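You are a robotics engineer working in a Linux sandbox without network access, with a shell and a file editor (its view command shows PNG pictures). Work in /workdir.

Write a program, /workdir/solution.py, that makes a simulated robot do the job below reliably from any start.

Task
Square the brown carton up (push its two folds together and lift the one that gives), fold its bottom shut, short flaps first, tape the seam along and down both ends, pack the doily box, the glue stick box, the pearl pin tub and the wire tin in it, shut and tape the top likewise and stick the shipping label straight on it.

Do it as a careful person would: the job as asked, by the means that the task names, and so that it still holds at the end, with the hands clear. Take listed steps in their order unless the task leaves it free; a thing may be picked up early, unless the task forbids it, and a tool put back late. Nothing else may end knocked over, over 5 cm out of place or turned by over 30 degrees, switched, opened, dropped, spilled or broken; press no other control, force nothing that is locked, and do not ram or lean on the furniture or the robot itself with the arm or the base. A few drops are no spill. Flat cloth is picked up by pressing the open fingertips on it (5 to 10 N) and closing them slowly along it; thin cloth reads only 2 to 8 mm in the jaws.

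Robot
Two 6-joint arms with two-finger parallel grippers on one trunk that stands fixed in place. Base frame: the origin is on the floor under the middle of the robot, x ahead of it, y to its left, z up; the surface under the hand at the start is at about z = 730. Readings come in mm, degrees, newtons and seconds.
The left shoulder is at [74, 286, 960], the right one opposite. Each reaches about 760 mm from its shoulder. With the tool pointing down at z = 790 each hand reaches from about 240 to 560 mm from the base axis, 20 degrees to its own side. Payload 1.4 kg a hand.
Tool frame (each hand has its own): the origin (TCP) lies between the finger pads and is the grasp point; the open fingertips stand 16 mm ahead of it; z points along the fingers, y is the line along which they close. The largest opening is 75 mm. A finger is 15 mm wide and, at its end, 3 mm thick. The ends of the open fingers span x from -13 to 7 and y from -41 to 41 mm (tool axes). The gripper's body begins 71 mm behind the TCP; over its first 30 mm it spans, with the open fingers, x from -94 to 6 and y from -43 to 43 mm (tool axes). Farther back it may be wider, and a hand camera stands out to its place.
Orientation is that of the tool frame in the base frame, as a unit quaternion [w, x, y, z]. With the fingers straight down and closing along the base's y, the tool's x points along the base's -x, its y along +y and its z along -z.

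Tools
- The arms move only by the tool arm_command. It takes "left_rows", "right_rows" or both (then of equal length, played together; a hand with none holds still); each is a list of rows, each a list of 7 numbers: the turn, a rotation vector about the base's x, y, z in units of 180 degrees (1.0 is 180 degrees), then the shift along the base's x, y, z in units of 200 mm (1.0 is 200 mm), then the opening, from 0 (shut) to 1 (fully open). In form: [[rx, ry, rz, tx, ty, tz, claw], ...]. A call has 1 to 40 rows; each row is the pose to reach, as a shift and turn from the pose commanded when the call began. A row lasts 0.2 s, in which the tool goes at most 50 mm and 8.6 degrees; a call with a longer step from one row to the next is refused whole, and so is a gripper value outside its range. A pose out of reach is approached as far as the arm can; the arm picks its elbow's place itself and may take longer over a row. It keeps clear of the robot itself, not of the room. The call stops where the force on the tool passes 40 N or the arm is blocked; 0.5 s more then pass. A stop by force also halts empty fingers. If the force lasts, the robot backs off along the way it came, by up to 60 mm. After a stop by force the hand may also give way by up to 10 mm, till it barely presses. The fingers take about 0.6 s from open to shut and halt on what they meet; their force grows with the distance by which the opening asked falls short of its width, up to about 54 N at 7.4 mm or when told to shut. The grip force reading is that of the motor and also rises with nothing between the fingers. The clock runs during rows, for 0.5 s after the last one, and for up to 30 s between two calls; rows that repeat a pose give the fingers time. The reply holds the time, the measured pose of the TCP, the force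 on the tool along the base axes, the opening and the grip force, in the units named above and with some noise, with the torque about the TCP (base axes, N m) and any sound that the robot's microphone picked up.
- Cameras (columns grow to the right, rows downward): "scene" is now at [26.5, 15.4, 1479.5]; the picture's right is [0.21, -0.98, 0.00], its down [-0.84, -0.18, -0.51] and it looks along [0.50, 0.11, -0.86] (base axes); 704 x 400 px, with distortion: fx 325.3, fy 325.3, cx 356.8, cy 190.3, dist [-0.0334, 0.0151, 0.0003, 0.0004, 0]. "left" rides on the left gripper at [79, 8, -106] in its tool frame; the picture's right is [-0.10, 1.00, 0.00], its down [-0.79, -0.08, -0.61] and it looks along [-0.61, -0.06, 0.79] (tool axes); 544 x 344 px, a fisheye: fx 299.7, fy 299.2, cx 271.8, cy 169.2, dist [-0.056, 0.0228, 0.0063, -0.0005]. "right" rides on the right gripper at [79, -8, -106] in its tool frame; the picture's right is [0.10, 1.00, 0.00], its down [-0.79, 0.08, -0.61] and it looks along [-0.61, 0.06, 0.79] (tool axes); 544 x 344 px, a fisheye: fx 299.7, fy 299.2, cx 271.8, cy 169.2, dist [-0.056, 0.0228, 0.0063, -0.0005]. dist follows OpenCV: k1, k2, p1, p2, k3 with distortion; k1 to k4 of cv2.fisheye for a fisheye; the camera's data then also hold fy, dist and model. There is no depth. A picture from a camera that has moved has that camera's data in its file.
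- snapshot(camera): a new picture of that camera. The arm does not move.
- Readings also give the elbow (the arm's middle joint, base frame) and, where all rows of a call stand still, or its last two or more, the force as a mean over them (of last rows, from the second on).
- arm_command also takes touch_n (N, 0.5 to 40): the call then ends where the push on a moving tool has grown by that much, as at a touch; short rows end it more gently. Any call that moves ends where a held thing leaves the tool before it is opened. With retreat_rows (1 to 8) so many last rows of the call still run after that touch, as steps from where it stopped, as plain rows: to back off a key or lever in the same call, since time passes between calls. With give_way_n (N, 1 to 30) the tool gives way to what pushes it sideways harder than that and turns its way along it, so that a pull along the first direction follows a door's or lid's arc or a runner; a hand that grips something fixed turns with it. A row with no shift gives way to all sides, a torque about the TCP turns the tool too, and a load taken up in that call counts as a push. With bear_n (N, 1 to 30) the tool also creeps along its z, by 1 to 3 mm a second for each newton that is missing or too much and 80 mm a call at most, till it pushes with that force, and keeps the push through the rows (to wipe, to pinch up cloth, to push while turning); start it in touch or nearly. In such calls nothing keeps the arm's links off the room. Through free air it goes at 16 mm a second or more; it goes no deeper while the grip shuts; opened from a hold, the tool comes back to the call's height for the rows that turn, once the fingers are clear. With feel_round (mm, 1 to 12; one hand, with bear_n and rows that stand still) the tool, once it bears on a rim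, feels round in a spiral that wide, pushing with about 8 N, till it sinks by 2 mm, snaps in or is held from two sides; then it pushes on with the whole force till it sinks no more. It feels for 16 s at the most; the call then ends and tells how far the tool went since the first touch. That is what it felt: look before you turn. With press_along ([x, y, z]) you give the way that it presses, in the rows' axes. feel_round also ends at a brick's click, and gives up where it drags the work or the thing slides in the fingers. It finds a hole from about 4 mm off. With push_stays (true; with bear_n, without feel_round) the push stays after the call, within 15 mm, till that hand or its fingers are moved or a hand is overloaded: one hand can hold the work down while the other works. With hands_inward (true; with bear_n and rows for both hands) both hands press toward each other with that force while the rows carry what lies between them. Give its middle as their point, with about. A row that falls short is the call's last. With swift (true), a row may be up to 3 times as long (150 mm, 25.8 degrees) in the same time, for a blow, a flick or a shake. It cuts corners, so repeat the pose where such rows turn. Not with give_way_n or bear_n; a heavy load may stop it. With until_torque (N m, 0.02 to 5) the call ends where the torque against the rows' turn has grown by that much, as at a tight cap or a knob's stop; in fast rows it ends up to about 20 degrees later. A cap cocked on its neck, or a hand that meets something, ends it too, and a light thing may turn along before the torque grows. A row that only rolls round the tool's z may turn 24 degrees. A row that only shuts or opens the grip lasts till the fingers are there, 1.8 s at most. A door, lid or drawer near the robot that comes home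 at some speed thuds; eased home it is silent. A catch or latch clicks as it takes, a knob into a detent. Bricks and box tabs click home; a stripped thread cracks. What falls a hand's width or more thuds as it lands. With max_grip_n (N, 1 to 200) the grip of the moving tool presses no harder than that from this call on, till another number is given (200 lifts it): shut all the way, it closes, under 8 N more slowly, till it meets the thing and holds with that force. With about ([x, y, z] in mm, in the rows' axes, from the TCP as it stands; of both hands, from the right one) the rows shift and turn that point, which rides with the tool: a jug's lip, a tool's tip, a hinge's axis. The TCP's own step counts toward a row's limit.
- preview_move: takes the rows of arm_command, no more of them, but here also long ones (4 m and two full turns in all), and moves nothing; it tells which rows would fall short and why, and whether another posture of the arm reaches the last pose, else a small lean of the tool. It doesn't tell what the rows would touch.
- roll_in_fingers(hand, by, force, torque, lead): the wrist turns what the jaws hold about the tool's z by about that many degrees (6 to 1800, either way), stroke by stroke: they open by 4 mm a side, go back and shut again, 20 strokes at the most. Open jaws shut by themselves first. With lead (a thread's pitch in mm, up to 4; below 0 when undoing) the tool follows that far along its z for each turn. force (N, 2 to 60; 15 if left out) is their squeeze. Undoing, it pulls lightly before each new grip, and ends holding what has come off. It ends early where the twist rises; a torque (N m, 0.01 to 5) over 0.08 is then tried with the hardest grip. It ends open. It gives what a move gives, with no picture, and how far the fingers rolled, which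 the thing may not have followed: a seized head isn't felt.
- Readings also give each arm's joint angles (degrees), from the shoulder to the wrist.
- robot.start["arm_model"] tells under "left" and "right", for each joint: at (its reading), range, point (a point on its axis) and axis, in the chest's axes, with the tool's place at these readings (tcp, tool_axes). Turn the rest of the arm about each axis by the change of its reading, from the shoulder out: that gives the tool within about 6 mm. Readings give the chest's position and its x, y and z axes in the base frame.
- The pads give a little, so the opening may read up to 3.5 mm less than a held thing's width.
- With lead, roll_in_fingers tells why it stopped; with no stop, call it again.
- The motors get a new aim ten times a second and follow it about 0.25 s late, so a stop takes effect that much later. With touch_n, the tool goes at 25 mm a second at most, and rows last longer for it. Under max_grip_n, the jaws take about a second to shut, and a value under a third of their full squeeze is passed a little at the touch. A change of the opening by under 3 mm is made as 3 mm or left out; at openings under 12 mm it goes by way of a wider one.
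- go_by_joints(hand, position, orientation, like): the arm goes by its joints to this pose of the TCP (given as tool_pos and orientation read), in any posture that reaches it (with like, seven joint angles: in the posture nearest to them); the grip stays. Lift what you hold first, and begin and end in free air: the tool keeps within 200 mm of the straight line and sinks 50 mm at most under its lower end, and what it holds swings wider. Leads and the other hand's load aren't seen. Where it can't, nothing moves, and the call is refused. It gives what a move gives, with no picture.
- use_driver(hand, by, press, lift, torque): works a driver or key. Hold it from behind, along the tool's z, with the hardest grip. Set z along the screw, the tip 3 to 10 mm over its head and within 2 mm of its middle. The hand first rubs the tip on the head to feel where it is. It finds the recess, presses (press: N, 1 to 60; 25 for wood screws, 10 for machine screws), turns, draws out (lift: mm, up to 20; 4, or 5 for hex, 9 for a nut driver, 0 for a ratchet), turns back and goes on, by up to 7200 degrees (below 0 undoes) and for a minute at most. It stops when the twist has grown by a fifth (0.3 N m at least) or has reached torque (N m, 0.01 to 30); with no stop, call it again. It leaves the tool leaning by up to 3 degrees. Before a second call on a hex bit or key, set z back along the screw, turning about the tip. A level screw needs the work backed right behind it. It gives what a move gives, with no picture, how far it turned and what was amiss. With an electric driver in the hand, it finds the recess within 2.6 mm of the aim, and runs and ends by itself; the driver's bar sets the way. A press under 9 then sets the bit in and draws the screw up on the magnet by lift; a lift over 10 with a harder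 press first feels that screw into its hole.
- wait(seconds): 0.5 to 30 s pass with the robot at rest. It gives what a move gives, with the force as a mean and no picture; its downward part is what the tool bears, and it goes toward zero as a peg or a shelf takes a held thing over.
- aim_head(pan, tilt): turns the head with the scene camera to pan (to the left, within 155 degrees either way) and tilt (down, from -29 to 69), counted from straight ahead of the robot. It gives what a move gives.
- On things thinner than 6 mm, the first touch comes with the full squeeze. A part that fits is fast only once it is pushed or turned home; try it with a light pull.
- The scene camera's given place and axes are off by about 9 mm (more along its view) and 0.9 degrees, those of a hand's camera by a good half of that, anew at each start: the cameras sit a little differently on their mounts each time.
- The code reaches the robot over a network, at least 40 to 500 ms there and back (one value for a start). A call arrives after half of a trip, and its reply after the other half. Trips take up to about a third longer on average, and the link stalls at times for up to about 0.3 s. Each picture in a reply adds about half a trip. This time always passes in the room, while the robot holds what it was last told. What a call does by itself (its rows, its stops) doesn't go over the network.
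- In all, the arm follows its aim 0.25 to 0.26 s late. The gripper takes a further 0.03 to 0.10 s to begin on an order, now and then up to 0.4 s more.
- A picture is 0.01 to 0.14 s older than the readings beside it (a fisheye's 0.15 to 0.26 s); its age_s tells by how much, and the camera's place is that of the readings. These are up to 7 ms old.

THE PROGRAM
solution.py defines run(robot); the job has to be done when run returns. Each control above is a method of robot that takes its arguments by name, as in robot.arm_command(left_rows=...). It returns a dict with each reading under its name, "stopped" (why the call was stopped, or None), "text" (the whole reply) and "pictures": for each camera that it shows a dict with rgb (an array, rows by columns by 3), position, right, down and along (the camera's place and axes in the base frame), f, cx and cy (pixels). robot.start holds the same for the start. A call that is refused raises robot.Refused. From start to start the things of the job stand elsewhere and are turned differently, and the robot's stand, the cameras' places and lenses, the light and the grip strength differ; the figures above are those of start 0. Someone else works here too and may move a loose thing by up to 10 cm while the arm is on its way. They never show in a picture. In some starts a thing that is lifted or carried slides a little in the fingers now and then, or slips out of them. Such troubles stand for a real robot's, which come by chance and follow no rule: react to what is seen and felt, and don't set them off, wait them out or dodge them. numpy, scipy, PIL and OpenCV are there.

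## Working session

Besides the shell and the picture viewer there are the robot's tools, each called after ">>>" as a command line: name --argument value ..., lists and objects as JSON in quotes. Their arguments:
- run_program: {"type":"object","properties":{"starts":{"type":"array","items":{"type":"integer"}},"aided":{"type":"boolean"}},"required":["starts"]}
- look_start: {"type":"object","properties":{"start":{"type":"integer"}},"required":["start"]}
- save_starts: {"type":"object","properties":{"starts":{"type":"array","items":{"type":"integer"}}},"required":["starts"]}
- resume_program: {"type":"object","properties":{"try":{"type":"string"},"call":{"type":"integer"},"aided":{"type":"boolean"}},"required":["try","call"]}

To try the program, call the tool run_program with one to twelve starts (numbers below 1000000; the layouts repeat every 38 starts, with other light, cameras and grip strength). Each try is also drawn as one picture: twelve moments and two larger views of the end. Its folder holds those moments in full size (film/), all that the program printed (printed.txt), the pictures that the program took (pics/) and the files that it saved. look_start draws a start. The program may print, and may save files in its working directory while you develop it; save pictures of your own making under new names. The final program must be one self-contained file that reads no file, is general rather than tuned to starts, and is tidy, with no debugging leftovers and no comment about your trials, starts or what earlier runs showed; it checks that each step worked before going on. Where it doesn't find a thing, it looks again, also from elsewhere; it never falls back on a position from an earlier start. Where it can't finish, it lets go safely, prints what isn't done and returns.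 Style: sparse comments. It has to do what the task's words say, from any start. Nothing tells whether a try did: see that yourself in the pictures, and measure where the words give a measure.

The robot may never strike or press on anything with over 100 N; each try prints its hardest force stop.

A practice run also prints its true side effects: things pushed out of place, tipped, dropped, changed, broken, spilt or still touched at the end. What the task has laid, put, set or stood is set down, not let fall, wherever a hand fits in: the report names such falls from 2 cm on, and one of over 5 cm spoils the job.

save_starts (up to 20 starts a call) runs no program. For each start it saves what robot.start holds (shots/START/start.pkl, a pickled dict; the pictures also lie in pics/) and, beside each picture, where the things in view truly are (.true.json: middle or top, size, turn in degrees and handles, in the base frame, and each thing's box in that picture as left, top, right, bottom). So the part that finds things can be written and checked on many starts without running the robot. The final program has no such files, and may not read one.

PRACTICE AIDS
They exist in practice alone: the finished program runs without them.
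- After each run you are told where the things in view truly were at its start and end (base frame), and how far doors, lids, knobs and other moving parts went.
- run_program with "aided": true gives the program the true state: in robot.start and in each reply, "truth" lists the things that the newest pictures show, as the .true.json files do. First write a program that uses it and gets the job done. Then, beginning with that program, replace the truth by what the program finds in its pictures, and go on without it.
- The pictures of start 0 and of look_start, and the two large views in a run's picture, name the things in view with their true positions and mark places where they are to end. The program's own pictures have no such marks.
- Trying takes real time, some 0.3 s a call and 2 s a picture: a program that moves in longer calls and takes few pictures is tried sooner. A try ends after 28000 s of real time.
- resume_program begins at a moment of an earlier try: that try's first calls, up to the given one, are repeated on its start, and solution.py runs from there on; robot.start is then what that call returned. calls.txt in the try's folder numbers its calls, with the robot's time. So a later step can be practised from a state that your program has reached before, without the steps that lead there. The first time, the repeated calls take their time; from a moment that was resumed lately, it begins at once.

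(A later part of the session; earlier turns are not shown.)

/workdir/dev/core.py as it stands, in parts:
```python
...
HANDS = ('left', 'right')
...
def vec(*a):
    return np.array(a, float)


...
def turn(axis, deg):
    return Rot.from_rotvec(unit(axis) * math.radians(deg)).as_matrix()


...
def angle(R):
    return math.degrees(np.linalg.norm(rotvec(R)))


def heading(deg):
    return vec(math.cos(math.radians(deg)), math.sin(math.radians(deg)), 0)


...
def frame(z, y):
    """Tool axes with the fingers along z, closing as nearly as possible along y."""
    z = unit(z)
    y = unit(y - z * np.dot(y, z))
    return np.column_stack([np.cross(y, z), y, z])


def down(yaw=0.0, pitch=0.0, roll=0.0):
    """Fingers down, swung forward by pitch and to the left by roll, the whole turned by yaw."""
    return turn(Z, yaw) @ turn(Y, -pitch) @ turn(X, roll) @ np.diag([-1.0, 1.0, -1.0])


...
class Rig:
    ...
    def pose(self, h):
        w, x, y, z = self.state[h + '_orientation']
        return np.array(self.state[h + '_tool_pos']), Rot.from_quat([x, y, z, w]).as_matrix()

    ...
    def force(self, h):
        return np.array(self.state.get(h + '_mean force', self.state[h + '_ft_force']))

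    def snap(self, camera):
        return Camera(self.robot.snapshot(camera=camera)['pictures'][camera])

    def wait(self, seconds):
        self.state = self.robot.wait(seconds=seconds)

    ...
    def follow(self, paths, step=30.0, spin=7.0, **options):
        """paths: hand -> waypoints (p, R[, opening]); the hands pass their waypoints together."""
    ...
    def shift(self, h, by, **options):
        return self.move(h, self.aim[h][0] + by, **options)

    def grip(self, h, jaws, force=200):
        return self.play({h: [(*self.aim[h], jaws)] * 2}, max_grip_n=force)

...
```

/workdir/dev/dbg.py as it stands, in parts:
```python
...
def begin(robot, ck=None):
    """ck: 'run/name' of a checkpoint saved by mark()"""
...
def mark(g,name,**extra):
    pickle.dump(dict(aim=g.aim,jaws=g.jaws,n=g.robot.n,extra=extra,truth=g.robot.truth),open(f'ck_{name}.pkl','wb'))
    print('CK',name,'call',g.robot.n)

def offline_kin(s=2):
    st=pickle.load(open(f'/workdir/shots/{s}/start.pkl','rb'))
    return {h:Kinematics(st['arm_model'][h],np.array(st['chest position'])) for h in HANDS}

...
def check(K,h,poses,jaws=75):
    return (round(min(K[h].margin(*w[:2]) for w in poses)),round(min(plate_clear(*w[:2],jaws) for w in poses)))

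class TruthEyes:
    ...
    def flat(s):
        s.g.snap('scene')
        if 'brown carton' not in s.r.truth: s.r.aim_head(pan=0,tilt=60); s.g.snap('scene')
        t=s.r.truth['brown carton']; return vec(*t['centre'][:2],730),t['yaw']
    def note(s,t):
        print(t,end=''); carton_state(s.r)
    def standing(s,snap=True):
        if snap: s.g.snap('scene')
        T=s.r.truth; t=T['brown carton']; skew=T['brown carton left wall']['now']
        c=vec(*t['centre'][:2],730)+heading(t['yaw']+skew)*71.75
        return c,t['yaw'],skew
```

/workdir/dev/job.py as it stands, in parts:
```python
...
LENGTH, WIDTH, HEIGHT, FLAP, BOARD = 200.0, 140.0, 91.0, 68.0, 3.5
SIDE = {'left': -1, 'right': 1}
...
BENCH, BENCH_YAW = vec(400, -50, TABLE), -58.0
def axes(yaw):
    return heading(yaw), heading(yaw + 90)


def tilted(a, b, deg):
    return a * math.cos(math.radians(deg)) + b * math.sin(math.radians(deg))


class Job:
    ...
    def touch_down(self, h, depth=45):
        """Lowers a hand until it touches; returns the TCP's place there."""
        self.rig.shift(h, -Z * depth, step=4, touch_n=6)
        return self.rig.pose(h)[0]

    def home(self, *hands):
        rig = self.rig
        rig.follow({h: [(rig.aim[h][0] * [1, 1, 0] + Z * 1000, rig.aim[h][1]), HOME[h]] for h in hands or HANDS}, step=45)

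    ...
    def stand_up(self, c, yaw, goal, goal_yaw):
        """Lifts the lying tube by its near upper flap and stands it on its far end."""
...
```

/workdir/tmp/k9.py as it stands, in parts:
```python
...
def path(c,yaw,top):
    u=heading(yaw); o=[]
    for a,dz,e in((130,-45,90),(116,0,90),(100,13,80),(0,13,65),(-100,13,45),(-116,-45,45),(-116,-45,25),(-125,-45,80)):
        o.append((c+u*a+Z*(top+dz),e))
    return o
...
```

```bash
cd /workdir; cat dev/dbg.py; cat dev/job.py; cat solution.py; cat dev/montage.py
```

```text
from core import *
import pickle, os, json
np.set_printoptions(precision=1, suppress=True, linewidth=200)
class Spy:
    """Wraps the robot: logs each call, keeps truth."""
    def __init__(s, robot):
        s.r=robot; s.start=robot.start; s.Refused=robot.Refused; s.quiet=False; s.n=0; s.truth={}; s.log=[]
        s._t(robot.start)
    def _t(s,r):
        for t in r.get('truth',[]) or []: s.truth[t['name']]=t
    def __getattr__(s,name):
        f=getattr(s.r,name)
        def g(**k):
            r=f(**k); s.n+=1; s._t(r)
            s.log.append((s.n,name,k,{a:b for a,b in r.items() if a not in('pictures','text')}))
            if name not in('snapshot','preview_move') and (not s.quiet or (r['stopped'] and not (s.quiet==2 and 'as much as was asked' in r['stopped']))):
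                hs=[h for h in HANDS if h+'_rows' in k or k.get('hand')==h]
                o={a:b for a,b in k.items() if not a.endswith('_rows') and a not in ('like','position','orientation','hand')}
                line=f'  #{s.n} {name[:4]} {o if o else ""} '
                for h in hs:
                    line+=f"{h[0].upper()} {np.array(r[h+'_tool_pos'])} F{np.array(r[h+'_ft_force'])} o{r[h+'_opening']} g{r[h+'_finger_force']} "
                known=('left_','right_','chest','head','time','text','truth','pictures','stopped')
                ex={a:b for a,b in r.items() if not a.startswith(known) and 'joints allow' not in a}
                print(line, (r['stopped'] or '').replace('; the commanded pose now lies on the row\'s line, as far along as the tool got',' [line]').replace('the force on the tool changed by as much as was asked','touch'), ex or '')
            return r
        return g
    def show(s,*keys):
        for n,t in s.truth.items():
            if any(k in n for k in keys):
                print('   T',n.replace('brown carton','bc'),t.get('centre',t.get('top')),{a:t[a] for a in ('yaw','tilt','now','size') if a in t})
    def dump(s,name='log.pkl'):
        pickle.dump(s.log,open(name,'wb'))
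def load_cam(path):
    d=json.load(open(path+'.json')); d['rgb']=cv2.imread(path+'.png')[...,::-1]
    return Camera(d)
def camera_pose(h, at, target, up):
    """tool pose such that the hand camera stands at `at`, looking at target, picture-up (toward the fingertips' side) near `up`"""
    s=1 if h=='left' else -1
    Rc=Rot.from_matrix(np.column_stack([[-0.10*s,1,0],[-0.79,-0.08*s,-0.61],[-0.61,-0.06*s,0.79]])).as_matrix()
    a=unit(np.array(target,float)-at); d=-unit(up-a*np.dot(a,up))
    R=np.column_stack([np.cross(d,a),d,a])@Rc.T
    return at-R@vec(79,8*s,-106),R
def rectify(cam,z,x0,x1,y0,y1,s=2.0,grid=50):
    xs=np.arange(x1,x0,-1/s); ys=np.arange(y1,y0,-1/s)
    P=np.stack([*np.meshgrid(xs,ys,indexing='ij'),np.full((len(xs),len(ys)),z)],-1)
    px=cam.project(P).astype(np.float32)
    im=cv2.remap(np.ascontiguousarray(cam.rgb[...,::-1]),px[...,0],px[...,1],cv2.INTER_CUBIC)
    if grid:
        ov=im.copy()
        for x in np.arange(math.ceil(x0/grid)*grid,x1,grid):
            r=int((x1-x)*s); cv2.line(ov,(0,r),(im.shape[1],r),(255,255,255),1); cv2.putText(im,str(int(x)),(0,r-2),0,0.4,(0,0,255),1); cv2.putText(ov,str(int(x)),(0,r-2),0,0.4,(0,0,255),1)
        for y in np.arange(math.ceil(y0/grid)*grid,y1,grid):
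            c=int((y1-y)*s); cv2.line(ov,(c,0),(c,im.shape[0]),(255,255,255),1); cv2.putText(im,str(int(y)),(c+1,10),0,0.4,(0,0,255),1); cv2.putText(ov,str(int(y)),(c+1,10),0,0.4,(0,0,255),1)
        im=cv2.addWeighted(im,0.6,ov,0.4,0)
    return im
def tile(ims,c):
    H=max(i.shape[0] for i in ims); W=max(i.shape[1] for i in ims); rows=(len(ims)+c-1)//c
    m=np.zeros((rows*H,c*W,3),np.uint8)
    for k,i in enumerate(ims): m[k//c*H:k//c*H+i.shape[0],k%c*W:k%c*W+i.shape[1]]=i
    return m

def carton_state(robot):
    T=robot.truth; o=[]
    c=T.get('brown carton')
    if c: o.append(f"c{[round(x) for x in c['centre']]} y{c['yaw']:.0f} t{c['tilt']}")
    for n,t in sorted(T.items()):
        if 'now' in t and abs(t['now'])>1.5 and 'back wall' not in n and 'right wall' not in n: o.append(''.join(w[0] for w in n.split()[2:])+f"={t['now']:.0f}")
    print('   T',' '.join(o))

def begin(robot, ck=None):
    """ck: 'run/name' of a checkpoint saved by mark()"""
    import glob
    robot=Spy(robot); g=Rig(robot); extra={}
    if ck:
        run,name=ck.split('/')
        d=pickle.load(open(glob.glob(f'/workdir/runs/{run}_*')[0]+f'/ck_{name}.pkl','rb'))
        g.aim,g.jaws,robot.n,extra=d['aim'],d['jaws'],d['n'],d['extra']
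        robot.truth={**d['truth'],**robot.truth}
    return robot,g,extra
def mark(g,name,**extra):
    pickle.dump(dict(aim=g.aim,jaws=g.jaws,n=g.robot.n,extra=extra,truth=g.robot.truth),open(f'ck_{name}.pkl','wb'))
    print('CK',name,'call',g.robot.n)

def offline_kin(s=2):
    st=pickle.load(open(f'/workdir/shots/{s}/start.pkl','rb'))
    return {h:Kinematics(st['arm_model'][h],np.array(st['chest position'])) for h in HANDS}

def hand_points(jaws=75):
    g=jaws/2; P=[]
    for s in(-1,1):
        for x,z,t in((7,16,3),(-8,16,3),(-29,-5,10),(-50,-27,16),(-72,-36,19),(-94,-45,23),(-94,-60,23),(7,-60,23),(7,-48,23),(7,-16,13)):
            P+=[(x,s*g,z),(x,s*(g+t),z)]
        P+=[(x,s*43,z) for x in(-94,-44,6) for z in(-60,-82)]
        P+=[(95,s*20,-119),(79,s*20,-103),(79,s*20,-135),(40,0,-117)]
    P+=[(-44+30*math.cos(a),30*math.sin(a),z) for a in np.arange(0,6.2,.785) for z in(-120,-165,-210)]
    return np.array(P,float)
def plate_clear(p,R,jaws=75):
    P=p+hand_points(jaws)@R.T
    return np.maximum(P[:,0]-160,P[:,2]-862).min()
def check(K,h,poses,jaws=75):
    return (round(min(K[h].margin(*w[:2]) for w in poses)),round(min(plate_clear(*w[:2],jaws) for w in poses)))

class TruthEyes:
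    def __init__(s,g): s.g=g; s.r=g.robot
    def flat(s):
        s.g.snap('scene')
        if 'brown carton' not in s.r.truth: s.r.aim_head(pan=0,tilt=60); s.g.snap('scene')
        t=s.r.truth['brown carton']; return vec(*t['centre'][:2],730),t['yaw']
    def note(s,t):
        print(t,end=''); carton_state(s.r)
    def standing(s,snap=True):
        if snap: s.g.snap('scene')
        T=s.r.truth; t=T['brown carton']; skew=T['brown carton left wall']['now']
        c=vec(*t['centre'][:2],730)+heading(t['yaw']+skew)*71.75
        return c,t['yaw'],skew
from core import *

LENGTH, WIDTH, HEIGHT, FLAP, BOARD = 200.0, 140.0, 91.0, 68.0, 3.5
SIDE = {'left': -1, 'right': 1}
HOME = {'left': (vec(290, 390, 1000), down(0, 20)), 'right': (vec(290, -400, 1000), down(0, 20))}
BENCH, BENCH_YAW = vec(400, -50, TABLE), -58.0


def axes(yaw):
    return heading(yaw), heading(yaw + 90)


def tilted(a, b, deg):
    return a * math.cos(math.radians(deg)) + b * math.sin(math.radians(deg))


class Job:
    def __init__(self, rig, eyes):
        self.rig, self.eyes = rig, eyes

    def press(self, h, p, R, force):
        return self.rig.kin[h].pressing(p, R, force)

    def touch_down(self, h, depth=45):
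        """Lowers a hand until it touches; returns the TCP's place there."""
        self.rig.shift(h, -Z * depth, step=4, touch_n=6)
        return self.rig.pose(h)[0]

    def home(self, *hands):
        rig = self.rig
        rig.follow({h: [(rig.aim[h][0] * [1, 1, 0] + Z * 1000, rig.aim[h][1]), HOME[h]] for h in hands or HANDS}, step=45)

    def slide_flat(self, c, yaw, goal, goal_yaw):
        rig = self.rig
        R = {h: down((yaw + goal_yaw) / 4 + 45, 0, SIDE[h] * 20) for h in HANDS}
        along = {'left': -45, 'right': 185}
        u, v = axes(yaw)
        across = {h: float(np.clip((300 - (c + u * along[h])[0]) / v[0], 10, 90)) for h in HANDS}

        def spot(h, t):
            u, v = axes(yaw + (goal_yaw - yaw) * t)
            return c + (goal - c) * t + u * along[h] + v * across[h]

        rig.follow({h: [(spot(h, 0) + Z * z, R[h], 0) for z in (150, 48)] for h in HANDS}, step=40)
        z = {h: self.touch_down(h)[2] - TABLE for h in HANDS}
        paths = {h: [] for h in HANDS}
        for t in [0, 0, *np.linspace(0, 1, 14), 1]:
            for h in HANDS:
                way = spot(h, 1) - spot(h, 0)
                drag = 2.5 * min(1, t * 4) * way / max(15, np.linalg.norm(way))
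                paths[h].append(self.press(h, spot(h, t) + Z * z[h], R[h], drag - Z * 5))
        rig.follow(paths)
        rig.follow({h: [(rig.pose(h)[0] + Z * dz, R[h]) for dz in (0, 30)] for h in HANDS})

    def square_up(self, c, yaw, gauge=10):
        rig = self.rig
        u = heading(yaw)
        R = {'left': down(yaw + 90, 0, -35), 'right': down(yaw + 90, 0, 30)}
        jaws = {'left': 0, 'right': gauge}
        fold = {'left': c - u * (LENGTH / 2 + 11), 'right': c + u * (LENGTH / 2 + WIDTH + 11)}
        rig.follow({h: [(fold[h] + u * SIDE[h] * 24 + Z * z, R[h], jaws[h]) for z in (60, 38)] for h in HANDS})
        z = {h: self.touch_down(h)[2] - TABLE for h in HANDS}
        rig.follow({h: [self.press(h, fold[h] + u * SIDE[h] * gap + Z * z[h], R[h], -u * SIDE[h] * push - Z * 2.5)
                        for gap, push in ((24, 0), (16, 2), (0, 4), (0, 7), (0, 9))] for h in HANDS}, step=6)
        a, b = (rig.pose(h)[0] for h in HANDS)
        print('contact',z,a,b,np.dot(b-a,u))
        hinge = b - WIDTH * tilted(u, Z, 2)

        def arc(plan):
            push = [f * tilted(u, Z, 0.6 * (t - 2)) for t, f in plan]
            rig.follow({'left': [self.press('left', a, R['left'], u * np.dot(f, u) - Z * 2.5) for f in push],
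                        'right': [self.press('right', hinge + WIDTH * tilted(u, Z, t), R['right'], -f)
                                  for (t, _), f in zip(plan, push)]})

        arc([(2, 13), (3, 16), (5, 17), (8, 17), (12, 17), (16, 16), (20, 15), (25, 14), (30, 12), (35, 11), (40, 10)])
        span = np.dot(rig.pose('right')[0] - rig.pose('left')[0] - (b - a), u)
        print('span',span,rig.force('left'),rig.force('right'))
        arc([(t, np.interp(t, (40, 60, 90), (10, 7, 5))) for t in range(45, 91, 5)])
        hinge += u * np.dot(rig.pose('left')[0] - a, u)
        a = rig.pose('left')[0]
        rig.follow({'left': [(a - u * back + Z * up, R['left']) for back, up in ((12, 8), (50, 70), (170, 190))]})
        rig.follow({'right': [self.press('right', hinge + WIDTH * tilted(u, Z, t), R['right'], -Z * 3) for t in range(94, 135, 4)]})
        rig.wait(30)
        rig.follow({'right': [(hinge + WIDTH * tilted(u, Z, t) + 4 * tilted(u, Z, t - 90), R['right']) for t in range(130, 79, -5)]})
        rig.shift('right', Z * 60 + u * 30)

    def stand_up(self, c, yaw, goal, goal_yaw):
        """Lifts the lying tube by its near upper flap and stands it on its far end."""
        rig = self.rig
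        half = HEIGHT / 2 + FLAP
        start = c + heading(yaw + 90) * half
        end = goal - heading(goal_yaw + 90) * (WIDTH / 2 + BOARD)

        def hold(tilt, bend, slack=0, back=0):
            u, v = axes(np.interp(tilt, (25, 60, 85), (yaw, (yaw + goal_yaw) / 2, goal_yaw)))
            edge = start + (end - start) * np.interp(tilt, (15, 60), (0, 1))
            T = turn(u, -tilt)
            p = edge + T @ (-v * (half + HEIGHT / 2) + Z * (WIDTH + 1.5 * BOARD) - u * 15 + 42 * tilted(-v, Z, bend))
            z = -T @ tilted(-v, Z, bend + slack)
            R = frame(tilted(z, u, 24), np.cross(u, z))
            return p - R[:, 2] * back, R

        p, R = hold(0, 6, 24, 75)
        rig.follow({'left': [(p + Z * 60, R, 75), (p, R), hold(0, 6, 24)]})
        rig.follow({'left': [(*hold(0, 6 + 24 * k, 24 - 24 * k), 75 - 75 * k) for k in np.linspace(0, 1, 7)]}, max_grip_n=30)
        rig.grip('left', 0, 30)
        self.eyes.note('gripped')
        for part in (((10, 22), (20, 15), (30, 12), (40, 12), (50, 12), (60, 10)), ((70, 6), (80, 2), (85, 0), (90, 0))):
            rig.follow({'left': [hold(*k) for k in part]}, step=20, spin=5)
            self.eyes.note((part[-1],rig.pose('left')[0]-rig.aim['left'][0],round(angle(rig.pose('left')[1]@rig.aim['left'][1].T))))
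        rig.grip('left', 50)
        rig.shift('left', Z * 55 - heading(goal_yaw) * 30)
import sys; sys.path.insert(0,'/workdir/dev')
from dbg import *
from job import *
def run(robot):
    robot,g,ex=begin(robot); robot.quiet=2
    e=TruthEyes(g); j=Job(g,e)
    j.home()
    j.slide_flat(*e.flat(),vec(380,-20,730),-88)
    j.square_up(*e.flat()); e.note('squared')
    j.home('right')
    j.stand_up(*e.flat(),BENCH,BENCH_YAW); j.home(); g.snap('scene'); e.note('stood')
    mark(g,'stood')
    c,yaw,skew=e.standing(); u,v=axes(yaw); n=heading(yaw+skew-90)
    R={h:down(yaw+skew,25,SIDE[h]*24) for h in HANDS}
    def at(h,phi,r=48):
        s=SIDE[h]
        return c+u*s*100+Z*160+r*tilted(Z,-s*n,phi)+7*tilted(s*n,Z,phi)-R[h][:,2]*16-np.cross(Z,n)*10,R[h]
    g.follow({h:[(at(h,-30)[0]+Z*70,R[h],0),at(h,-30)] for h in HANDS})
    for top,hold in ((20,0),(45,0),(90,0),(115,0),(135,0),(150,10)):
        g.follow({h:[at(h,a) for a in np.linspace(-30,top,14)] for h in HANDS})
        if hold: g.wait(hold)
        if top==135: g.snap('scene')
        e.note((top,hold,g.force('left'),g.force('right')))
        if np.linalg.norm(g.force('right'))>12: break
        g.follow({h:[at(h,a) for a in np.linspace(top,-30,14)] for h in HANDS}); e.note('   back')
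    g.wait(20); e.note('rest'); g.snap('scene')
#!/usr/bin/env python3
"""montage.py run_dir [names...] [-s scale] [-c cols] [-o out] [-r x0,y0,x1,y1]"""
import sys,glob,os,cv2,numpy as np,argparse
ap=argparse.ArgumentParser(); ap.add_argument('run'); ap.add_argument('names',nargs='*')
ap.add_argument('-s',type=float,default=1); ap.add_argument('-c',type=int,default=2); ap.add_argument('-o',default='/workdir/tmp/a.png'); ap.add_argument('-r',default=None)
a=ap.parse_args()
run=sorted(glob.glob(f'/workdir/runs/{a.run}*'))[-1] if a.run!='last' else sorted(glob.glob('/workdir/runs/*'),key=os.path.getmtime)[-1]
fs=[]
for n in a.names or ['*']:
    fs+=sorted(glob.glob(f'{run}/pics/*{n}*.png'.replace('**','*').replace('**','*')) if not n.startswith('/') else glob.glob(run+n))
fs=[f for f in fs if not os.path.basename(f).startswith('000') or '000' in a.names]
ims=[]
for f in fs:
    im=cv2.imread(f)
    if a.r and im.shape[1]!=544:
        x0,y0,x1,y1=map(int,a.r.split(',')); im=im[y0:y1,x0:x1]
    im=cv2.resize(im,None,fx=a.s,fy=a.s,interpolation=cv2.INTER_CUBIC if a.s>1 else cv2.INTER_AREA)
    cv2.putText(im,os.path.basename(f)[:-4],(3,14),0,0.5,(0,0,255),1); ims.append(im)
H=max(i.shape[0] for i in ims); W=max(i.shape[1] for i in ims)
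rows=(len(ims)+a.c-1)//a.c
m=np.zeros((rows*H,a.c*W,3),np.uint8)
for k,i in enumerate(ims): m[k//a.c*H:k//a.c*H+i.shape[0],k%a.c*W:k%a.c*W+i.shape[1]]=i
cv2.imwrite(a.o,m); print(run,len(ims),m.shape)
```

View /workdir/start0/pics/000_scene.png

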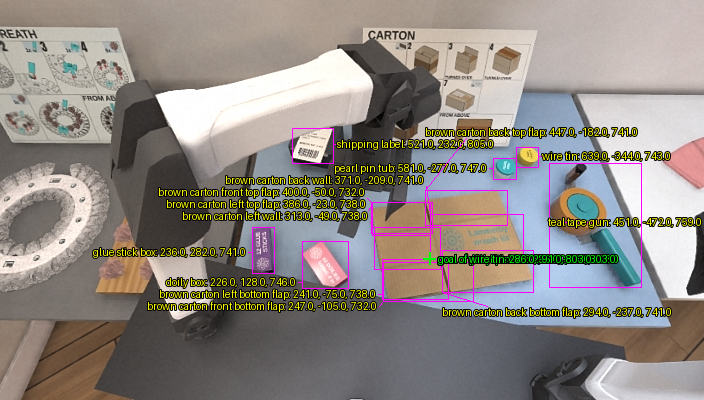

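```bash
cd /workdir; python3 -c "
import json
for t in json.load(open('shots/2/pics/000_scene.true.json')): print(t)
" | cut -c1-420; ls runs/029_start2 runs/029_start2/film runs/029_start2/pics; cat runs/029_start2/printed.txt | cut -c1-250
```

```text
time_s
things
runs/029_start2:
calls.txt
ck_stood.pkl
film
film.png
pics
printed.txt
solution.py

runs/029_start2/film:
00_0s.png
01_8s.png
02_22s.png
03_33s.png
04_73s.png
05_86s.png
06_94s.png
07_108s.png
08_122s.png
09_129s.png
10_170s.png
11_171s.png

runs/029_start2/pics:
000_left.json
000_left.png
000_right.json
000_right.png
000_scene.json
000_scene.png
002_scene.json
002_scene.png
010_scene.json
010_scene.png
028_scene.json
028_scene.png
040_scene.json
040_scene.png
041_scene.json
041_scene.png
057_scene.json
057_scene.png
066_scene.json
066_scene.png
contact {'left': np.float64(10.100000000000023), 'right': np.float64(19.5)} [374.6  94.  740.4] [ 387.2 -267.7  749.7] 361.91939579125847
span -29.125103496498262 [1.5 8.  2.9] [  3.1 -10.3   2.4]
squared   T c[379, -16, 732] y-87 t0 lw=81
gripped   T c[383, -17, 736] y-86 t5 bbf=-12 lw=84
((60, 10), array([ 3.8, -0.8,  4. ]), 1)   T c[292, -27, 828] y-72 t60 bbf=-7 lw=49
((90, 0), array([13.7, -6.7, 21.1]), 5)   T c[335, -71, 853] y-59 t93 bbf=6 btf=6 lw=74
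stood   T c[328, -75, 846] y-59 t90 lw=74
CK stood call 30
(20, 0, array([-2. ,  3.5,  0.8]), array([ 2.3, -2.6,  1.5]))   T c[331, -83, 846] y-57 t90 lbf=11 lw=76 rbf=8
   back   T c[330, -85, 846] y-56 t90 lw=77
(45, 0, array([-3.4,  6.7,  4.6]), array([ 4.8, -6.4,  4.9]))   T c[335, -86, 846] y-51 t90 bbf=-2 fbf=-4 lbf=25 lw=74 rbf=17
   back   T c[328, -90, 846] y-50 t90 lbf=10 lw=78 rbf=4
(90, 0, array([-1. ,  1.6,  1.7]), array([ 1.1, -0.9,  1.4]))   T c[304, -98, 846] y-10 t90 bbf=-2 fbf=-4 lbf=7 lw=30 rbf=4
   back   T c[331, -120, 846] y-15 t90 lbf=6 lw=61 rbf=4
(115, 0, array([-1.4,  0. ,  1.6]), array([-0.3, -1. ,  0.6]))   T c[341, -107, 847] y6 t91 fbf=-2 lbf=4 lw=33 rbf=3
   back   T c[395, -119, 846] y10 t90 lbf=6 lw=60 rbf=3
(135, 0, array([-0.8, -1.4,  6.3]), array([-0.7,  0.4,  1.2]))   T c[423, -97, 846] y5 t90 lbf=7 lw=63 rbf=3
   back   T c[424, -97, 846] y5 t90 lbf=7 lw=63 rbf=3
(150, 10, array([-0.3, -0.2,  0.3]), array([-0.2,  0.1,  0.5]))   T c[428, -96, 846] y5 t90 lbf=7 lw=64 rbf=3
   back   T c[428, -96, 846] y5 t90 lbf=7 lw=64 rbf=3
rest   T c[428, -96, 846] y5 t90 lbf=7 lw=64 rbf=3
```

```bash
cd /workdir; python3 -c "
import json
for t in json.load(open('shots/2/pics/000_scene.true.json'))['things']: print({k:v for k,v in t.items() if k!='box'})
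" | cut -c1-330; python3 dev/montage.py 029 /film/0[4-9]* -s 0.6 -c 3
```

```text
{'name': 'brown carton', 'centre': [386.0, 0.0, 732.0], 'size': [200.0, 91.0, 4.0], 'yaw': -88.0, 'tilt': 0, 'foot_top_z': [730.0, 733.0]}
{'name': 'doily box', 'centre': [496.0, 194.0, 746.0], 'size': [105.0, 54.0, 32.0], 'yaw': -64.0, 'tilt': 0, 'foot_top_z': [730.0, 762.0]}
{'name': 'brown carton inside', 'top': [347.0, -1.0, 803.0], 'size': [188.0, 128.0], 'yaw': -88.0}
{'name': 'glue stick box', 'centre': [346.0, 247.0, 741.0], 'size': [108.0, 40.0, 22.0], 'yaw': -36.0, 'tilt': 0, 'foot_top_z': [730.0, 752.0]}
{'name': 'pearl pin tub', 'centre': [630.0, -142.0, 747.0], 'size': [52.0, 52.0, 35.0], 'yaw': 127.0, 'tilt': 0, 'foot_top_z': [730.0, 765.0]}
{'name': 'wire tin', 'centre': [788.0, -315.0, 743.0], 'size': [51.0, 51.0, 26.0], 'yaw': 159.0, 'tilt': 0, 'foot_top_z': [730.0, 756.0]}
{'name': 'shipping label', 'centre': [539.0, 330.0, 805.0], 'size': [76.0, 114.0, 0.0], 'yaw': -91.0, 'tilt': 0, 'foot_top_z': [804.0, 806.0]}
{'name': 'doily ruffle', 'centre': [202.0, 558.0, 769.0], 'size': [51.0, 50.0, 63.0], 'yaw': -16.0, 'tilt': 0, 'foot_top_z': [738.0, 801.0]}
{'name': 'doily ruffle', 'centre': [285.0, 574.0, 769.0], 'size': [51.0, 50.0, 63.0], 'yaw': 31.0, 'tilt': 0, 'foot_top_z': [738.0, 801.0]}
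{'name': 'doily ruffle', 'centre': [186.0, 643.0, 769.0], 'size': [51.0, 50.0, 63.0], 'yaw': -157.0, 'tilt': 0, 'foot_top_z': [738.0, 801.0]}
{'name': 'doily ruffle', 'centre': [268.0, 659.0, 769.0], 'size': [51.0, 50.0, 63.0], 'yaw': -110.0, 'tilt': 0, 'foot_top_z': [738.0, 801.0]}
{'name': 'ribbon bow', 'centre': [390.0, 595.0, 762.0], 'size': [66.0, 79.0, 47.0], 'yaw': 101.0, 'tilt': 0, 'foot_top_z': [739.0, 786.0]}
{'name': 'teal tape gun', 'centre': [497.0, -400.0, 759.0], 'size': [307.0, 125.0, 58.0], 'yaw': 16.0, 'tilt': 0, 'foot_top_z': [730.0, 788.0], 'handles': [[412.0, -442.0, 759.0]]}
{'name': 'pick board', 'centre': [277.0, 617.0, 743.0], 'size': [172.0, 252.0, 26.0], 'yaw': -79.0, 'tilt': 0, 'foot_top_z': [730.0, 756.0]}
{'name': 'doily ruffle', 'centre': [351.0, 675.0, 769.0], 'size': [51.0, 50.0, 63.0], 'yaw': -63.0, 'tilt': 0, 'foot_top_z': [738.0, 801.0]}
{'name': 'brown carton right bottom flap', 'centre': [315.0, -173.0, 734.0], 'handles': [[287.0, -151.0, 733.0]], 'moves': 'turns', 'axis': [-0.03, 1.0, -0.03], 'pivot': [350.0, -171.0, 734.0], 'now': -0.0, 'shut_open': [90.0, 0.0]}
/workdir/runs/029_start2 6 (480, 1152, 3)
```

View /workdir/tmp/a.png

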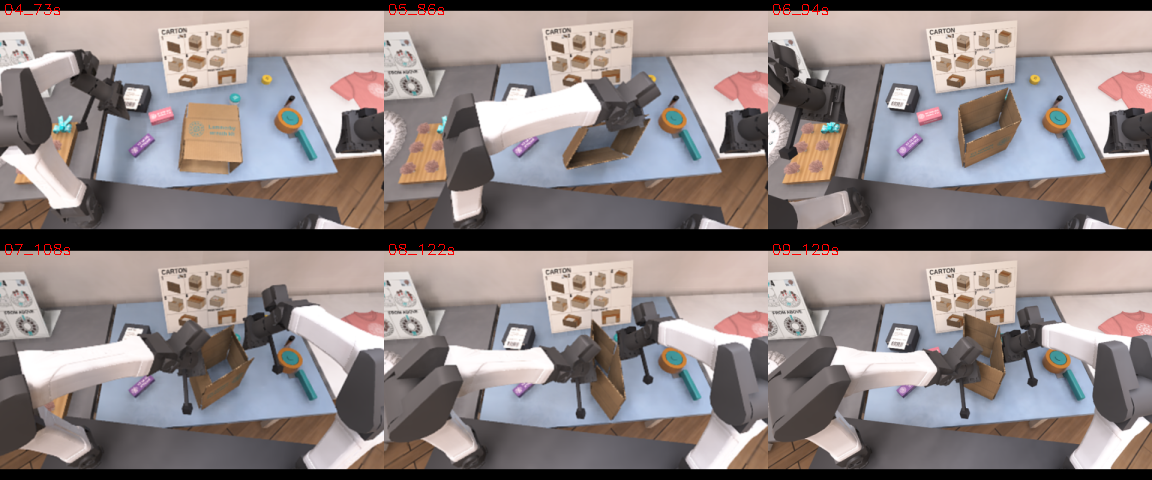

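```bash
cd /workdir; cat > tmp/k11.py <<'E'
import sys; sys.path.insert(0,'/workdir/dev')
from dbg import *
from job import *
K=offline_kin()
for c in (vec(400,-50,730),vec(380,0,730),vec(350,0,730)):
  for yaw in (-45,-60,-75,-90):
    u,v=axes(yaw); o=[]
    for h in HANDS:
        s=SIDE[h]
        def at(phi,R,r=55):
            return c+u*s*100+Z*160+r*tilted(Z,-s*u,phi)+5*tilted(s*u,Z,phi)-R[:,2]*16,R
        for pitch in (30,45):
            R=down(yaw+(180 if s>0 else 0),pitch)
            o.append((h[0],pitch,check(K,h,[at(a,R) for a in (-30,0,30,60,90,135)],40)))
        R=down(yaw+90,25,s*24)
        o.append((h[0],'side',check(K,h,[at(a,R) for a in (-30,0,30,60,90,135)],0)))
    print(c[:2],yaw,o)
E
python3 tmp/k11.py
```

```text
[400. -50.] -45 [('l', 30, (50, 79)), ('l', 45, (43, 70)), ('l', 'side', (31, 57)), ('r', 30, (-99, 205)), ('r', 45, (-99, 225)), ('r', 'side', (8, 198))]
[400. -50.] -60 [('l', 30, (47, 119)), ('l', 45, (46, 101)), ('l', 'side', (52, 58)), ('r', 30, (-8, 200)), ('r', 45, (-23, 214)), ('r', 'side', (29, 158))]
[400. -50.] -75 [('l', 30, (41, 148)), ('l', 45, (55, 144)), ('l', 'side', (57, 76)), ('r', 30, (10, 197)), ('r', 45, (4, 204)), ('r', 'side', (43, 124))]
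[400. -50.] -90 [('l', 30, (30, 197)), ('l', 45, (42, 197)), ('l', 'side', (55, 98)), ('r', 30, (24, 197)), ('r', 45, (26, 197)), ('r', 'side', (51, 98))]
[380.   0.] -45 [('l', 30, (49, 62)), ('l', 45, (35, 50)), ('l', 'side', (35, 51)), ('r', 30, (-99, 185)), ('r', 45, (-99, 205)), ('r', 'side', (16, 178))]
[380.   0.] -60 [('l', 30, (47, 99)), ('l', 45, (39, 93)), ('l', 'side', (44, 57)), ('r', 30, (-1, 180)), ('r', 45, (-11, 194)), ('r', 'side', (35, 138))]
[380.   0.] -75 [('l', 30, (40, 134)), ('l', 45, (47, 124)), ('l', 'side', (47, 57)), ('r', 30, (16, 177)), ('r', 45, (14, 184)), ('r', 'side', (47, 108))]
[380.   0.] -90 [('l', 30, (29, 177)), ('l', 45, (36, 177)), ('l', 'side', (53, 78)), ('r', 30, (29, 177)), ('r', 45, (36, 177)), ('r', 'side', (53, 78))]
[350.   0.] -45 [('l', 30, (47, 56)), ('l', 45, (31, 21)), ('l', 'side', (29, 50)), ('r', 30, (-15, 155)), ('r', 45, (-99, 175)), ('r', 'side', (23, 148))]
[350.   0.] -60 [('l', 30, (47, 69)), ('l', 45, (33, 63)), ('l', 'side', (41, 50)), ('r', 30, (5, 150)), ('r', 45, (-4, 164)), ('r', 'side', (38, 112))]
[350.   0.] -75 [('l', 30, (41, 117)), ('l', 45, (40, 101)), ('l', 'side', (42, 50)), ('r', 30, (19, 147)), ('r', 45, (18, 154)), ('r', 'side', (49, 78))]
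[350.   0.] -90 [('l', 30, (32, 147)), ('l', 45, (38, 147)), ('l', 'side', (46, 57)), ('r', 30, (32, 147)), ('r', 45, (38, 147)), ('r', 'side', (47, 57))]
```

```bash
cd /workdir; python3 - <<'E'
s=open('dev/job.py').read()
i=s.index('    def stand_up')
s=s[:i]+'''    def stand_up(self, c, yaw, goal, goal_yaw):
        """Lifts the lying tube by its near upper flap and stands it on its far end."""
        rig = self.rig
        half = HEIGHT / 2 + FLAP
        start = c + heading(yaw + 90) * half
        end = goal - heading(goal_yaw + 90) * (WIDTH / 2 + BOARD)

        def hold(tilt, slack=0, lift=0, back=0):
            u, v = axes(np.interp(tilt, (30, 85), (yaw, goal_yaw)))
            edge = start + (end - start) * np.interp(tilt, (28, 65), (0, 1)) + Z * lift
            T = turn(u, -tilt)
            p = edge + T @ (-v * (half + HEIGHT / 2 + 42) + Z * (WIDTH + 1.5 * BOARD) - u * 15)
            z = -T @ tilted(-v, Z, slack)
            R = frame(tilted(z, u, 24), np.cross(u, z))
            return p - R[:, 2] * back, R

        p, R = hold(0, 30, 0, 75)
        rig.follow({'left': [(p + Z * 60, R, 75), (p, R), hold(0, 30)]})
        rig.follow({'left': [(*hold(30 * k, 30 - 30 * k), 75 - 75 * k) for k in np.linspace(0, 1, 9)]}, max_grip_n=30)
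        rig.grip('left', 0, 30)
        self.eyes.note('gripped')
        for part in (((32, 0, 20), (40, 0, 30), (50, 0, 35), (60, 0, 40)), ((70, 0, 40), (80, 0, 40), (90, 0, 40))):
            rig.follow({'left': [hold(*k) for k in part]}, step=20, spin=5)
            rig.snap('scene')
            self.eyes.note((part[-1],rig.pose('left')[0]-rig.aim['left'][0],round(angle(rig.pose('left')[1]@rig.aim['left'][1].T))))
        print(self.touch_down('left', 60) - hold(90)[0])
        rig.snap('scene'); self.eyes.note('down')
        rig.grip('left', 50)
        rig.shift('left', Z * 55 - heading(goal_yaw) * 30)
'''
s=s.replace('rig.wait(30)','rig.wait(1)')
open('dev/job.py','w').write(s)
E
cat > solution.py <<'E'
import sys; sys.path.insert(0,'/workdir/dev')
from dbg import *
from job import *
def run(robot):
    robot,g,ex=begin(robot,'026/squared'); robot.quiet=2
    e=TruthEyes(g); j=Job(g,e)
    j.home('right')
    j.stand_up(*e.flat(),BENCH,BENCH_YAW); j.home(); g.snap('scene'); e.note('stood')
    mark(g,'stood')
    c,yaw,skew=e.standing(); u,v=axes(yaw)
    R={h:down(yaw+90,25+SIDE[h]*10,SIDE[h]*26) for h in HANDS}
    def at(h,phi,r=55):
        s=SIDE[h]
        return c+u*s*100+Z*160+r*tilted(Z,-s*u,phi)+7*tilted(s*u,Z,phi)-R[h][:,2]*16+v*s*22,R[h]
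    g.follow({h:[(at(h,-30)[0]+Z*70,R[h],0),at(h,-30)] for h in HANDS})
    last=-30
    for top in (20,45,70,90,115,135,150):
        g.follow({h:[at(h,a) for a in np.linspace(last,top,6)] for h in HANDS}); last=top
        g.snap('scene')
        e.note((top,g.force('left'),g.force('right')))
    g.follow({h:[at(h,a) for a in np.linspace(top,-30,14)] for h in HANDS}); j.home()
    g.snap('scene'); e.note('rest')
    mark(g,'shorts')
E
```

```text
(no output)
```

>>> resume_program --try "runs/026_start2" --call 19 --aided true

```text
start 2: the program ran to its end; ended at 93 s after 34 calls; force stops 0; side effects: none; picture: runs/030_start2/film.png
truly, at the start (base frame, mm): brown carton middle [386.0, 0.0, 732.0], turned -88.0 degrees; doily box middle [496.0, 194.0, 746.0], turned -64.0 degrees; brown carton inside top [347.0, -1.0, 803.0], turned -88.0 degrees; glue stick box middle [346.0, 247.0, 741.0], turned -36.0 degrees; pearl pin tub middle [630.0, -142.0, 747.0], turned 127.0 degrees; wire tin middle [788.0, -315.0, 743.0], turned 159.0 degrees; shipping label middle [539.0, 330.0, 805.0], turned -91.0 degrees; doily ruffle middle [202.0, 558.0, 769.0], turned -16.0 degrees; doily ruffle middle [285.0, 574.0, 769.0], turned 31.0 degrees; doily ruffle middle [186.0, 643.0, 769.0], turned -157.0 degrees; doily ruffle middle [268.0, 659.0, 769.0], turned -110.0 degrees; ribbon bow middle [390.0, 595.0, 762.0], turned 101.0 degrees; teal tape gun middle [497.0, -400.0, 759.0], turned 16.0 degrees; pick board middle [277.0, 617.0, 743.0], turned -79.0 degrees; doily ruffle middle [351.0, 675.0, 769.0], turned -63.0 degrees; brown carton right bottom flap middle [315.0, -173.0, 734.0], turned to -0.0 degrees (shut 90.0, open 0.0)
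truly, at the end (base frame, mm): brown carton middle [294.0, -64.0, 846.0], turned -44.0 degrees; doily box middle [496.0, 194.0, 746.0], turned -64.0 degrees; brown carton inside top [344.0, -13.0, 886.0], turned -44.0 degrees; glue stick box middle [346.0, 247.0, 741.0], turned -36.0 degrees; pearl pin tub middle [630.0, -142.0, 747.0], turned 127.0 degrees; wire tin middle [788.0, -315.0, 743.0], turned 159.0 degrees; shipping label middle [539.0, 330.0, 805.0], turned -91.0 degrees; doily ruffle middle [285.0, 574.0, 769.0], turned 31.0 degrees; doily ruffle middle [202.0, 558.0, 769.0], turned -16.0 degrees; ribbon bow middle [390.0, 595.0, 762.0], turned 101.0 degrees; teal tape gun middle [497.0, -400.0, 759.0], turned 16.0 degrees; brown carton front bottom flap middle [294.0, -64.0, 928.0], turned to 0.1 degrees (shut 90.0, open 0.0); doily ruffle middle [268.0, 659.0, 769.0], turned -110.0 degrees; pick board middle [277.0, 617.0, 743.0], turned -79.0 degrees; doily ruffle middle [186.0, 643.0, 769.0], turned -157.0 degrees; brown carton right bottom flap middle [417.0, -84.0, 924.0], turned to 3.4 degrees (shut 90.0, open 0.0)
truly, parts that move: brown carton right bottom flap turns from 90 (shut) to 0 (open) degrees: -0 at the start, -0 to 16.3 on the way, 3.4 at the end; brown carton right wall turns from 90 (shut) to 0 (open) degrees: 81.7 at the start, 79.5 to 98.5 on the way, 88 at the end; brown carton back wall turns from 90 (shut) to 0 (open) degrees: 98.3 at the start, 81.5 to 100.5 on the way, 92 at the end; brown carton right top flap turns from 90 (shut) to 0 (open) degrees: -0 at the start, -0 to -0 on the way, -0 at the end; brown carton back bottom flap turns from 90 (shut) to 0 (open) degrees: 0 at the start, -8.5 to 0 on the way, -1.5 at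 the end; brown carton back top flap turns from 90 (shut) to 0 (open) degrees: 0 at the start, 0 to 0 on the way, 0 at the end; brown carton left wall turns from 90 (shut) to 0 (open) degrees: 81.7 at the start, 79.5 to 98.5 on the way, 88 at the end; brown carton left bottom flap turns from 90 (shut) to 0 (open) degrees: 0 at the start, 0 to 115 on the way, 61.3 at the end
gripped   T c[398, -19, 785] y-85 t27 bbf=-2 lw=80
((60, 0, 40), array([-3.5, -1.1, -1.7]), 1)   T c[296, -95, 851] y-70 t60 lw=80
((90, 0, 40), array([-2.2,  0.2, -1.3]), 1)   T c[325, -82, 858] y-57 t88 lw=80
[-1.9  1.1 27.5]
down   T c[325, -82, 847] y-57 t89 lw=80
stood   T c[326, -81, 846] y-57 t90 lw=80
CK stood call 34
(20, array([-1.7,  2. , -0.3]), array([ 3.2, -1.9,  1.2]))   T c[336, -98, 846] y-53 t90 lbf=11 lw=92 rbf=8
(45, array([-3.5,  4.5,  1. ]), array([ 6. , -4.1,  4.6]))   T c[340, -100, 846] y-51 t90 lbf=29 lw=97 rbf=15
(70, array([-3.5,  6.3,  7.5]), array([ 5.5, -4.3,  4.6]))   T c[339, -100, 846] y-47 t90 bbf=-8 lbf=55 lw=98 rbf=14
(90, array([-5. ,  4.7, 10.3]), array([ 5.9, -5.1,  6.2]))   T c[336, -104, 846] y-42 t90 bbf=-7 lbf=71 lw=95 rbf=16
(115, array([-1.9,  0.8,  5.6]), array([ 3.7, -5.8, 23.7]))   T c[338, -100, 846] y-39 t90 lbf=94 lw=93 rbf=16
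(135, array([ 0.4, -1.1,  3.2]), array([ 1.1, -4.2, 30.2]))   T c[340, -96, 846] y-39 t90 ftf=-8 lbf=103 lw=93 rbf=14
(150, array([ 1.7, -2.4,  1.4]), array([-0.1, -2.5, 33.8]))   T c[342, -95, 845] y-39 t90 ftf=-10 lbf=115 lw=93 rbf=13
rest   T c[294, -64, 846] y-44 t90 ftf=-10 lbf=61 lw=88 rbf=3
CK shorts call 53
```

```bash
cd /workdir; ls runs/030_start2/pics | grep png | tr '\n' ' '; python3 dev/montage.py 030 037 039 041 043 045 053 -s 2 -c 3 -r 290,100,560,300
```

```text
029_scene.png 036_scene.png 038_scene.png 040_scene.png 045_scene.png 046_scene.png 050_scene.png 052_scene.png 054_scene.png 056_scene.png 058_scene.png 060_scene.png 062_scene.png 066_scene.png /workdir/runs/030_start2 1 (400, 1620, 3)
```

View /workdir/tmp/a.png

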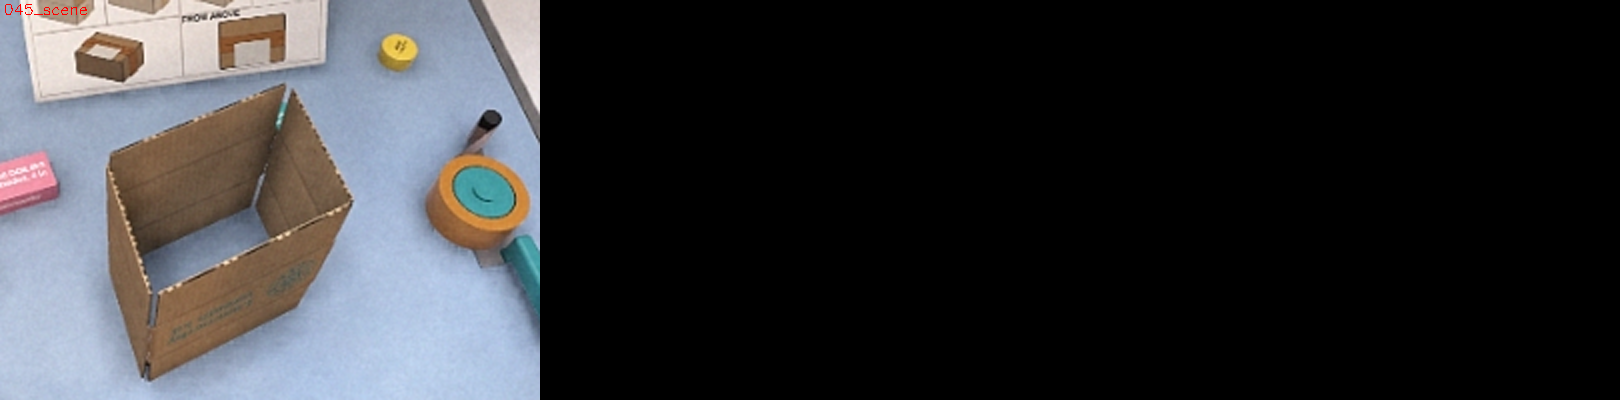

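```bash
cd /workdir; python3 dev/montage.py 030 050 052 054 056 058 066 -s 2 -c 3 -r 290,100,560,300
```

```text
/workdir/runs/030_start2 6 (800, 1620, 3)
```

View /workdir/tmp/a.png

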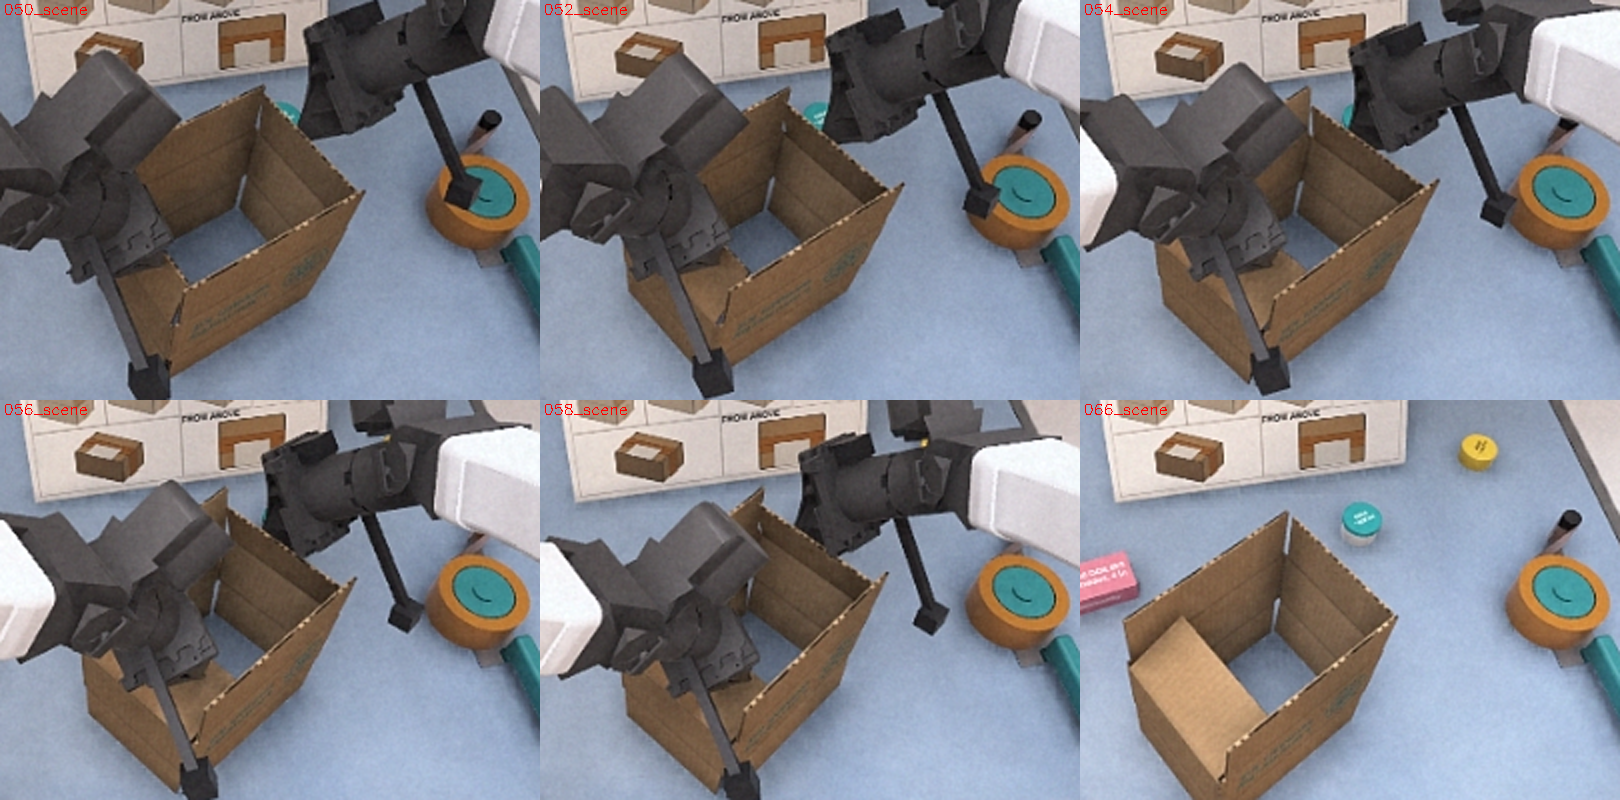

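```bash
cd /workdir; python3 - <<'E'
s=open('dev/job.py').read()
s=s.replace("""        for part in (((32, 0, 20), (40, 0, 30), (50, 0, 35), (60, 0, 40)), ((70, 0, 40), (80, 0, 40), (90, 0, 40))):
            rig.follow({'left': [hold(*k) for k in part]}, step=20, spin=5)
            rig.snap('scene')
            self.eyes.note((part[-1],rig.pose('left')[0]-rig.aim['left'][0],round(angle(rig.pose('left')[1]@rig.aim['left'][1].T))))
        print(self.touch_down('left', 60) - hold(90)[0])
        rig.snap('scene'); self.eyes.note('down')
""","""        rig.follow({'left': [hold(t, 0, np.interp(t, (30, 35, 60, 90), (15, 25, 40, 50))) for t in range(30, 91, 5)]}, step=20, spin=5)
        print(self.touch_down('left', 70) - hold(90)[0])
""").replace("        self.eyes.note('gripped')\n","")
open('dev/job.py','w').write(s)
E
cat > solution.py <<'E'
import sys; sys.path.insert(0,'/workdir/dev')
from dbg import *
from job import *
def run(robot):
    robot,g,ex=begin(robot,'026/squared'); robot.quiet=2
    e=TruthEyes(g); j=Job(g,e)
    j.home('right')
    j.stand_up(*e.flat(),vec(380,-20,730),-85); j.home(); g.snap('scene'); e.note('stood')
    mark(g,'stood')
    c,yaw,skew=e.standing(); u,v=axes(yaw)
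    def at(h,phi,r=55):
        s=SIDE[h]
        R=down(yaw+90+90*s,np.interp(phi,(90,135),(48,36)))
        r=np.interp(phi,(60,120),(55,48))
        return c+u*s*100+Z*160+r*tilted(Z,-s*u,phi)+4*tilted(s*u,Z,phi)-R[:,2]*16+v*s*8,R,36
    g.follow({h:[(at(h,-30)[0]+Z*70,*at(h,-30)[1:]),at(h,-30)] for h in HANDS})
    last=-30
    for top in (20,45,70,90,115,135,150,165):
        g.follow({h:[at(h,a) for a in np.linspace(last,top,6)] for h in HANDS}); last=top
        g.snap('scene')
        e.note((top,g.force('left'),g.force('right')))
    g.follow({h:[at(h,a) for a in np.linspace(top,-30,14)] for h in HANDS}); j.home()
    g.snap('scene'); e.note('rest')
    mark(g,'shorts')
E
```

```text
(no output)
```

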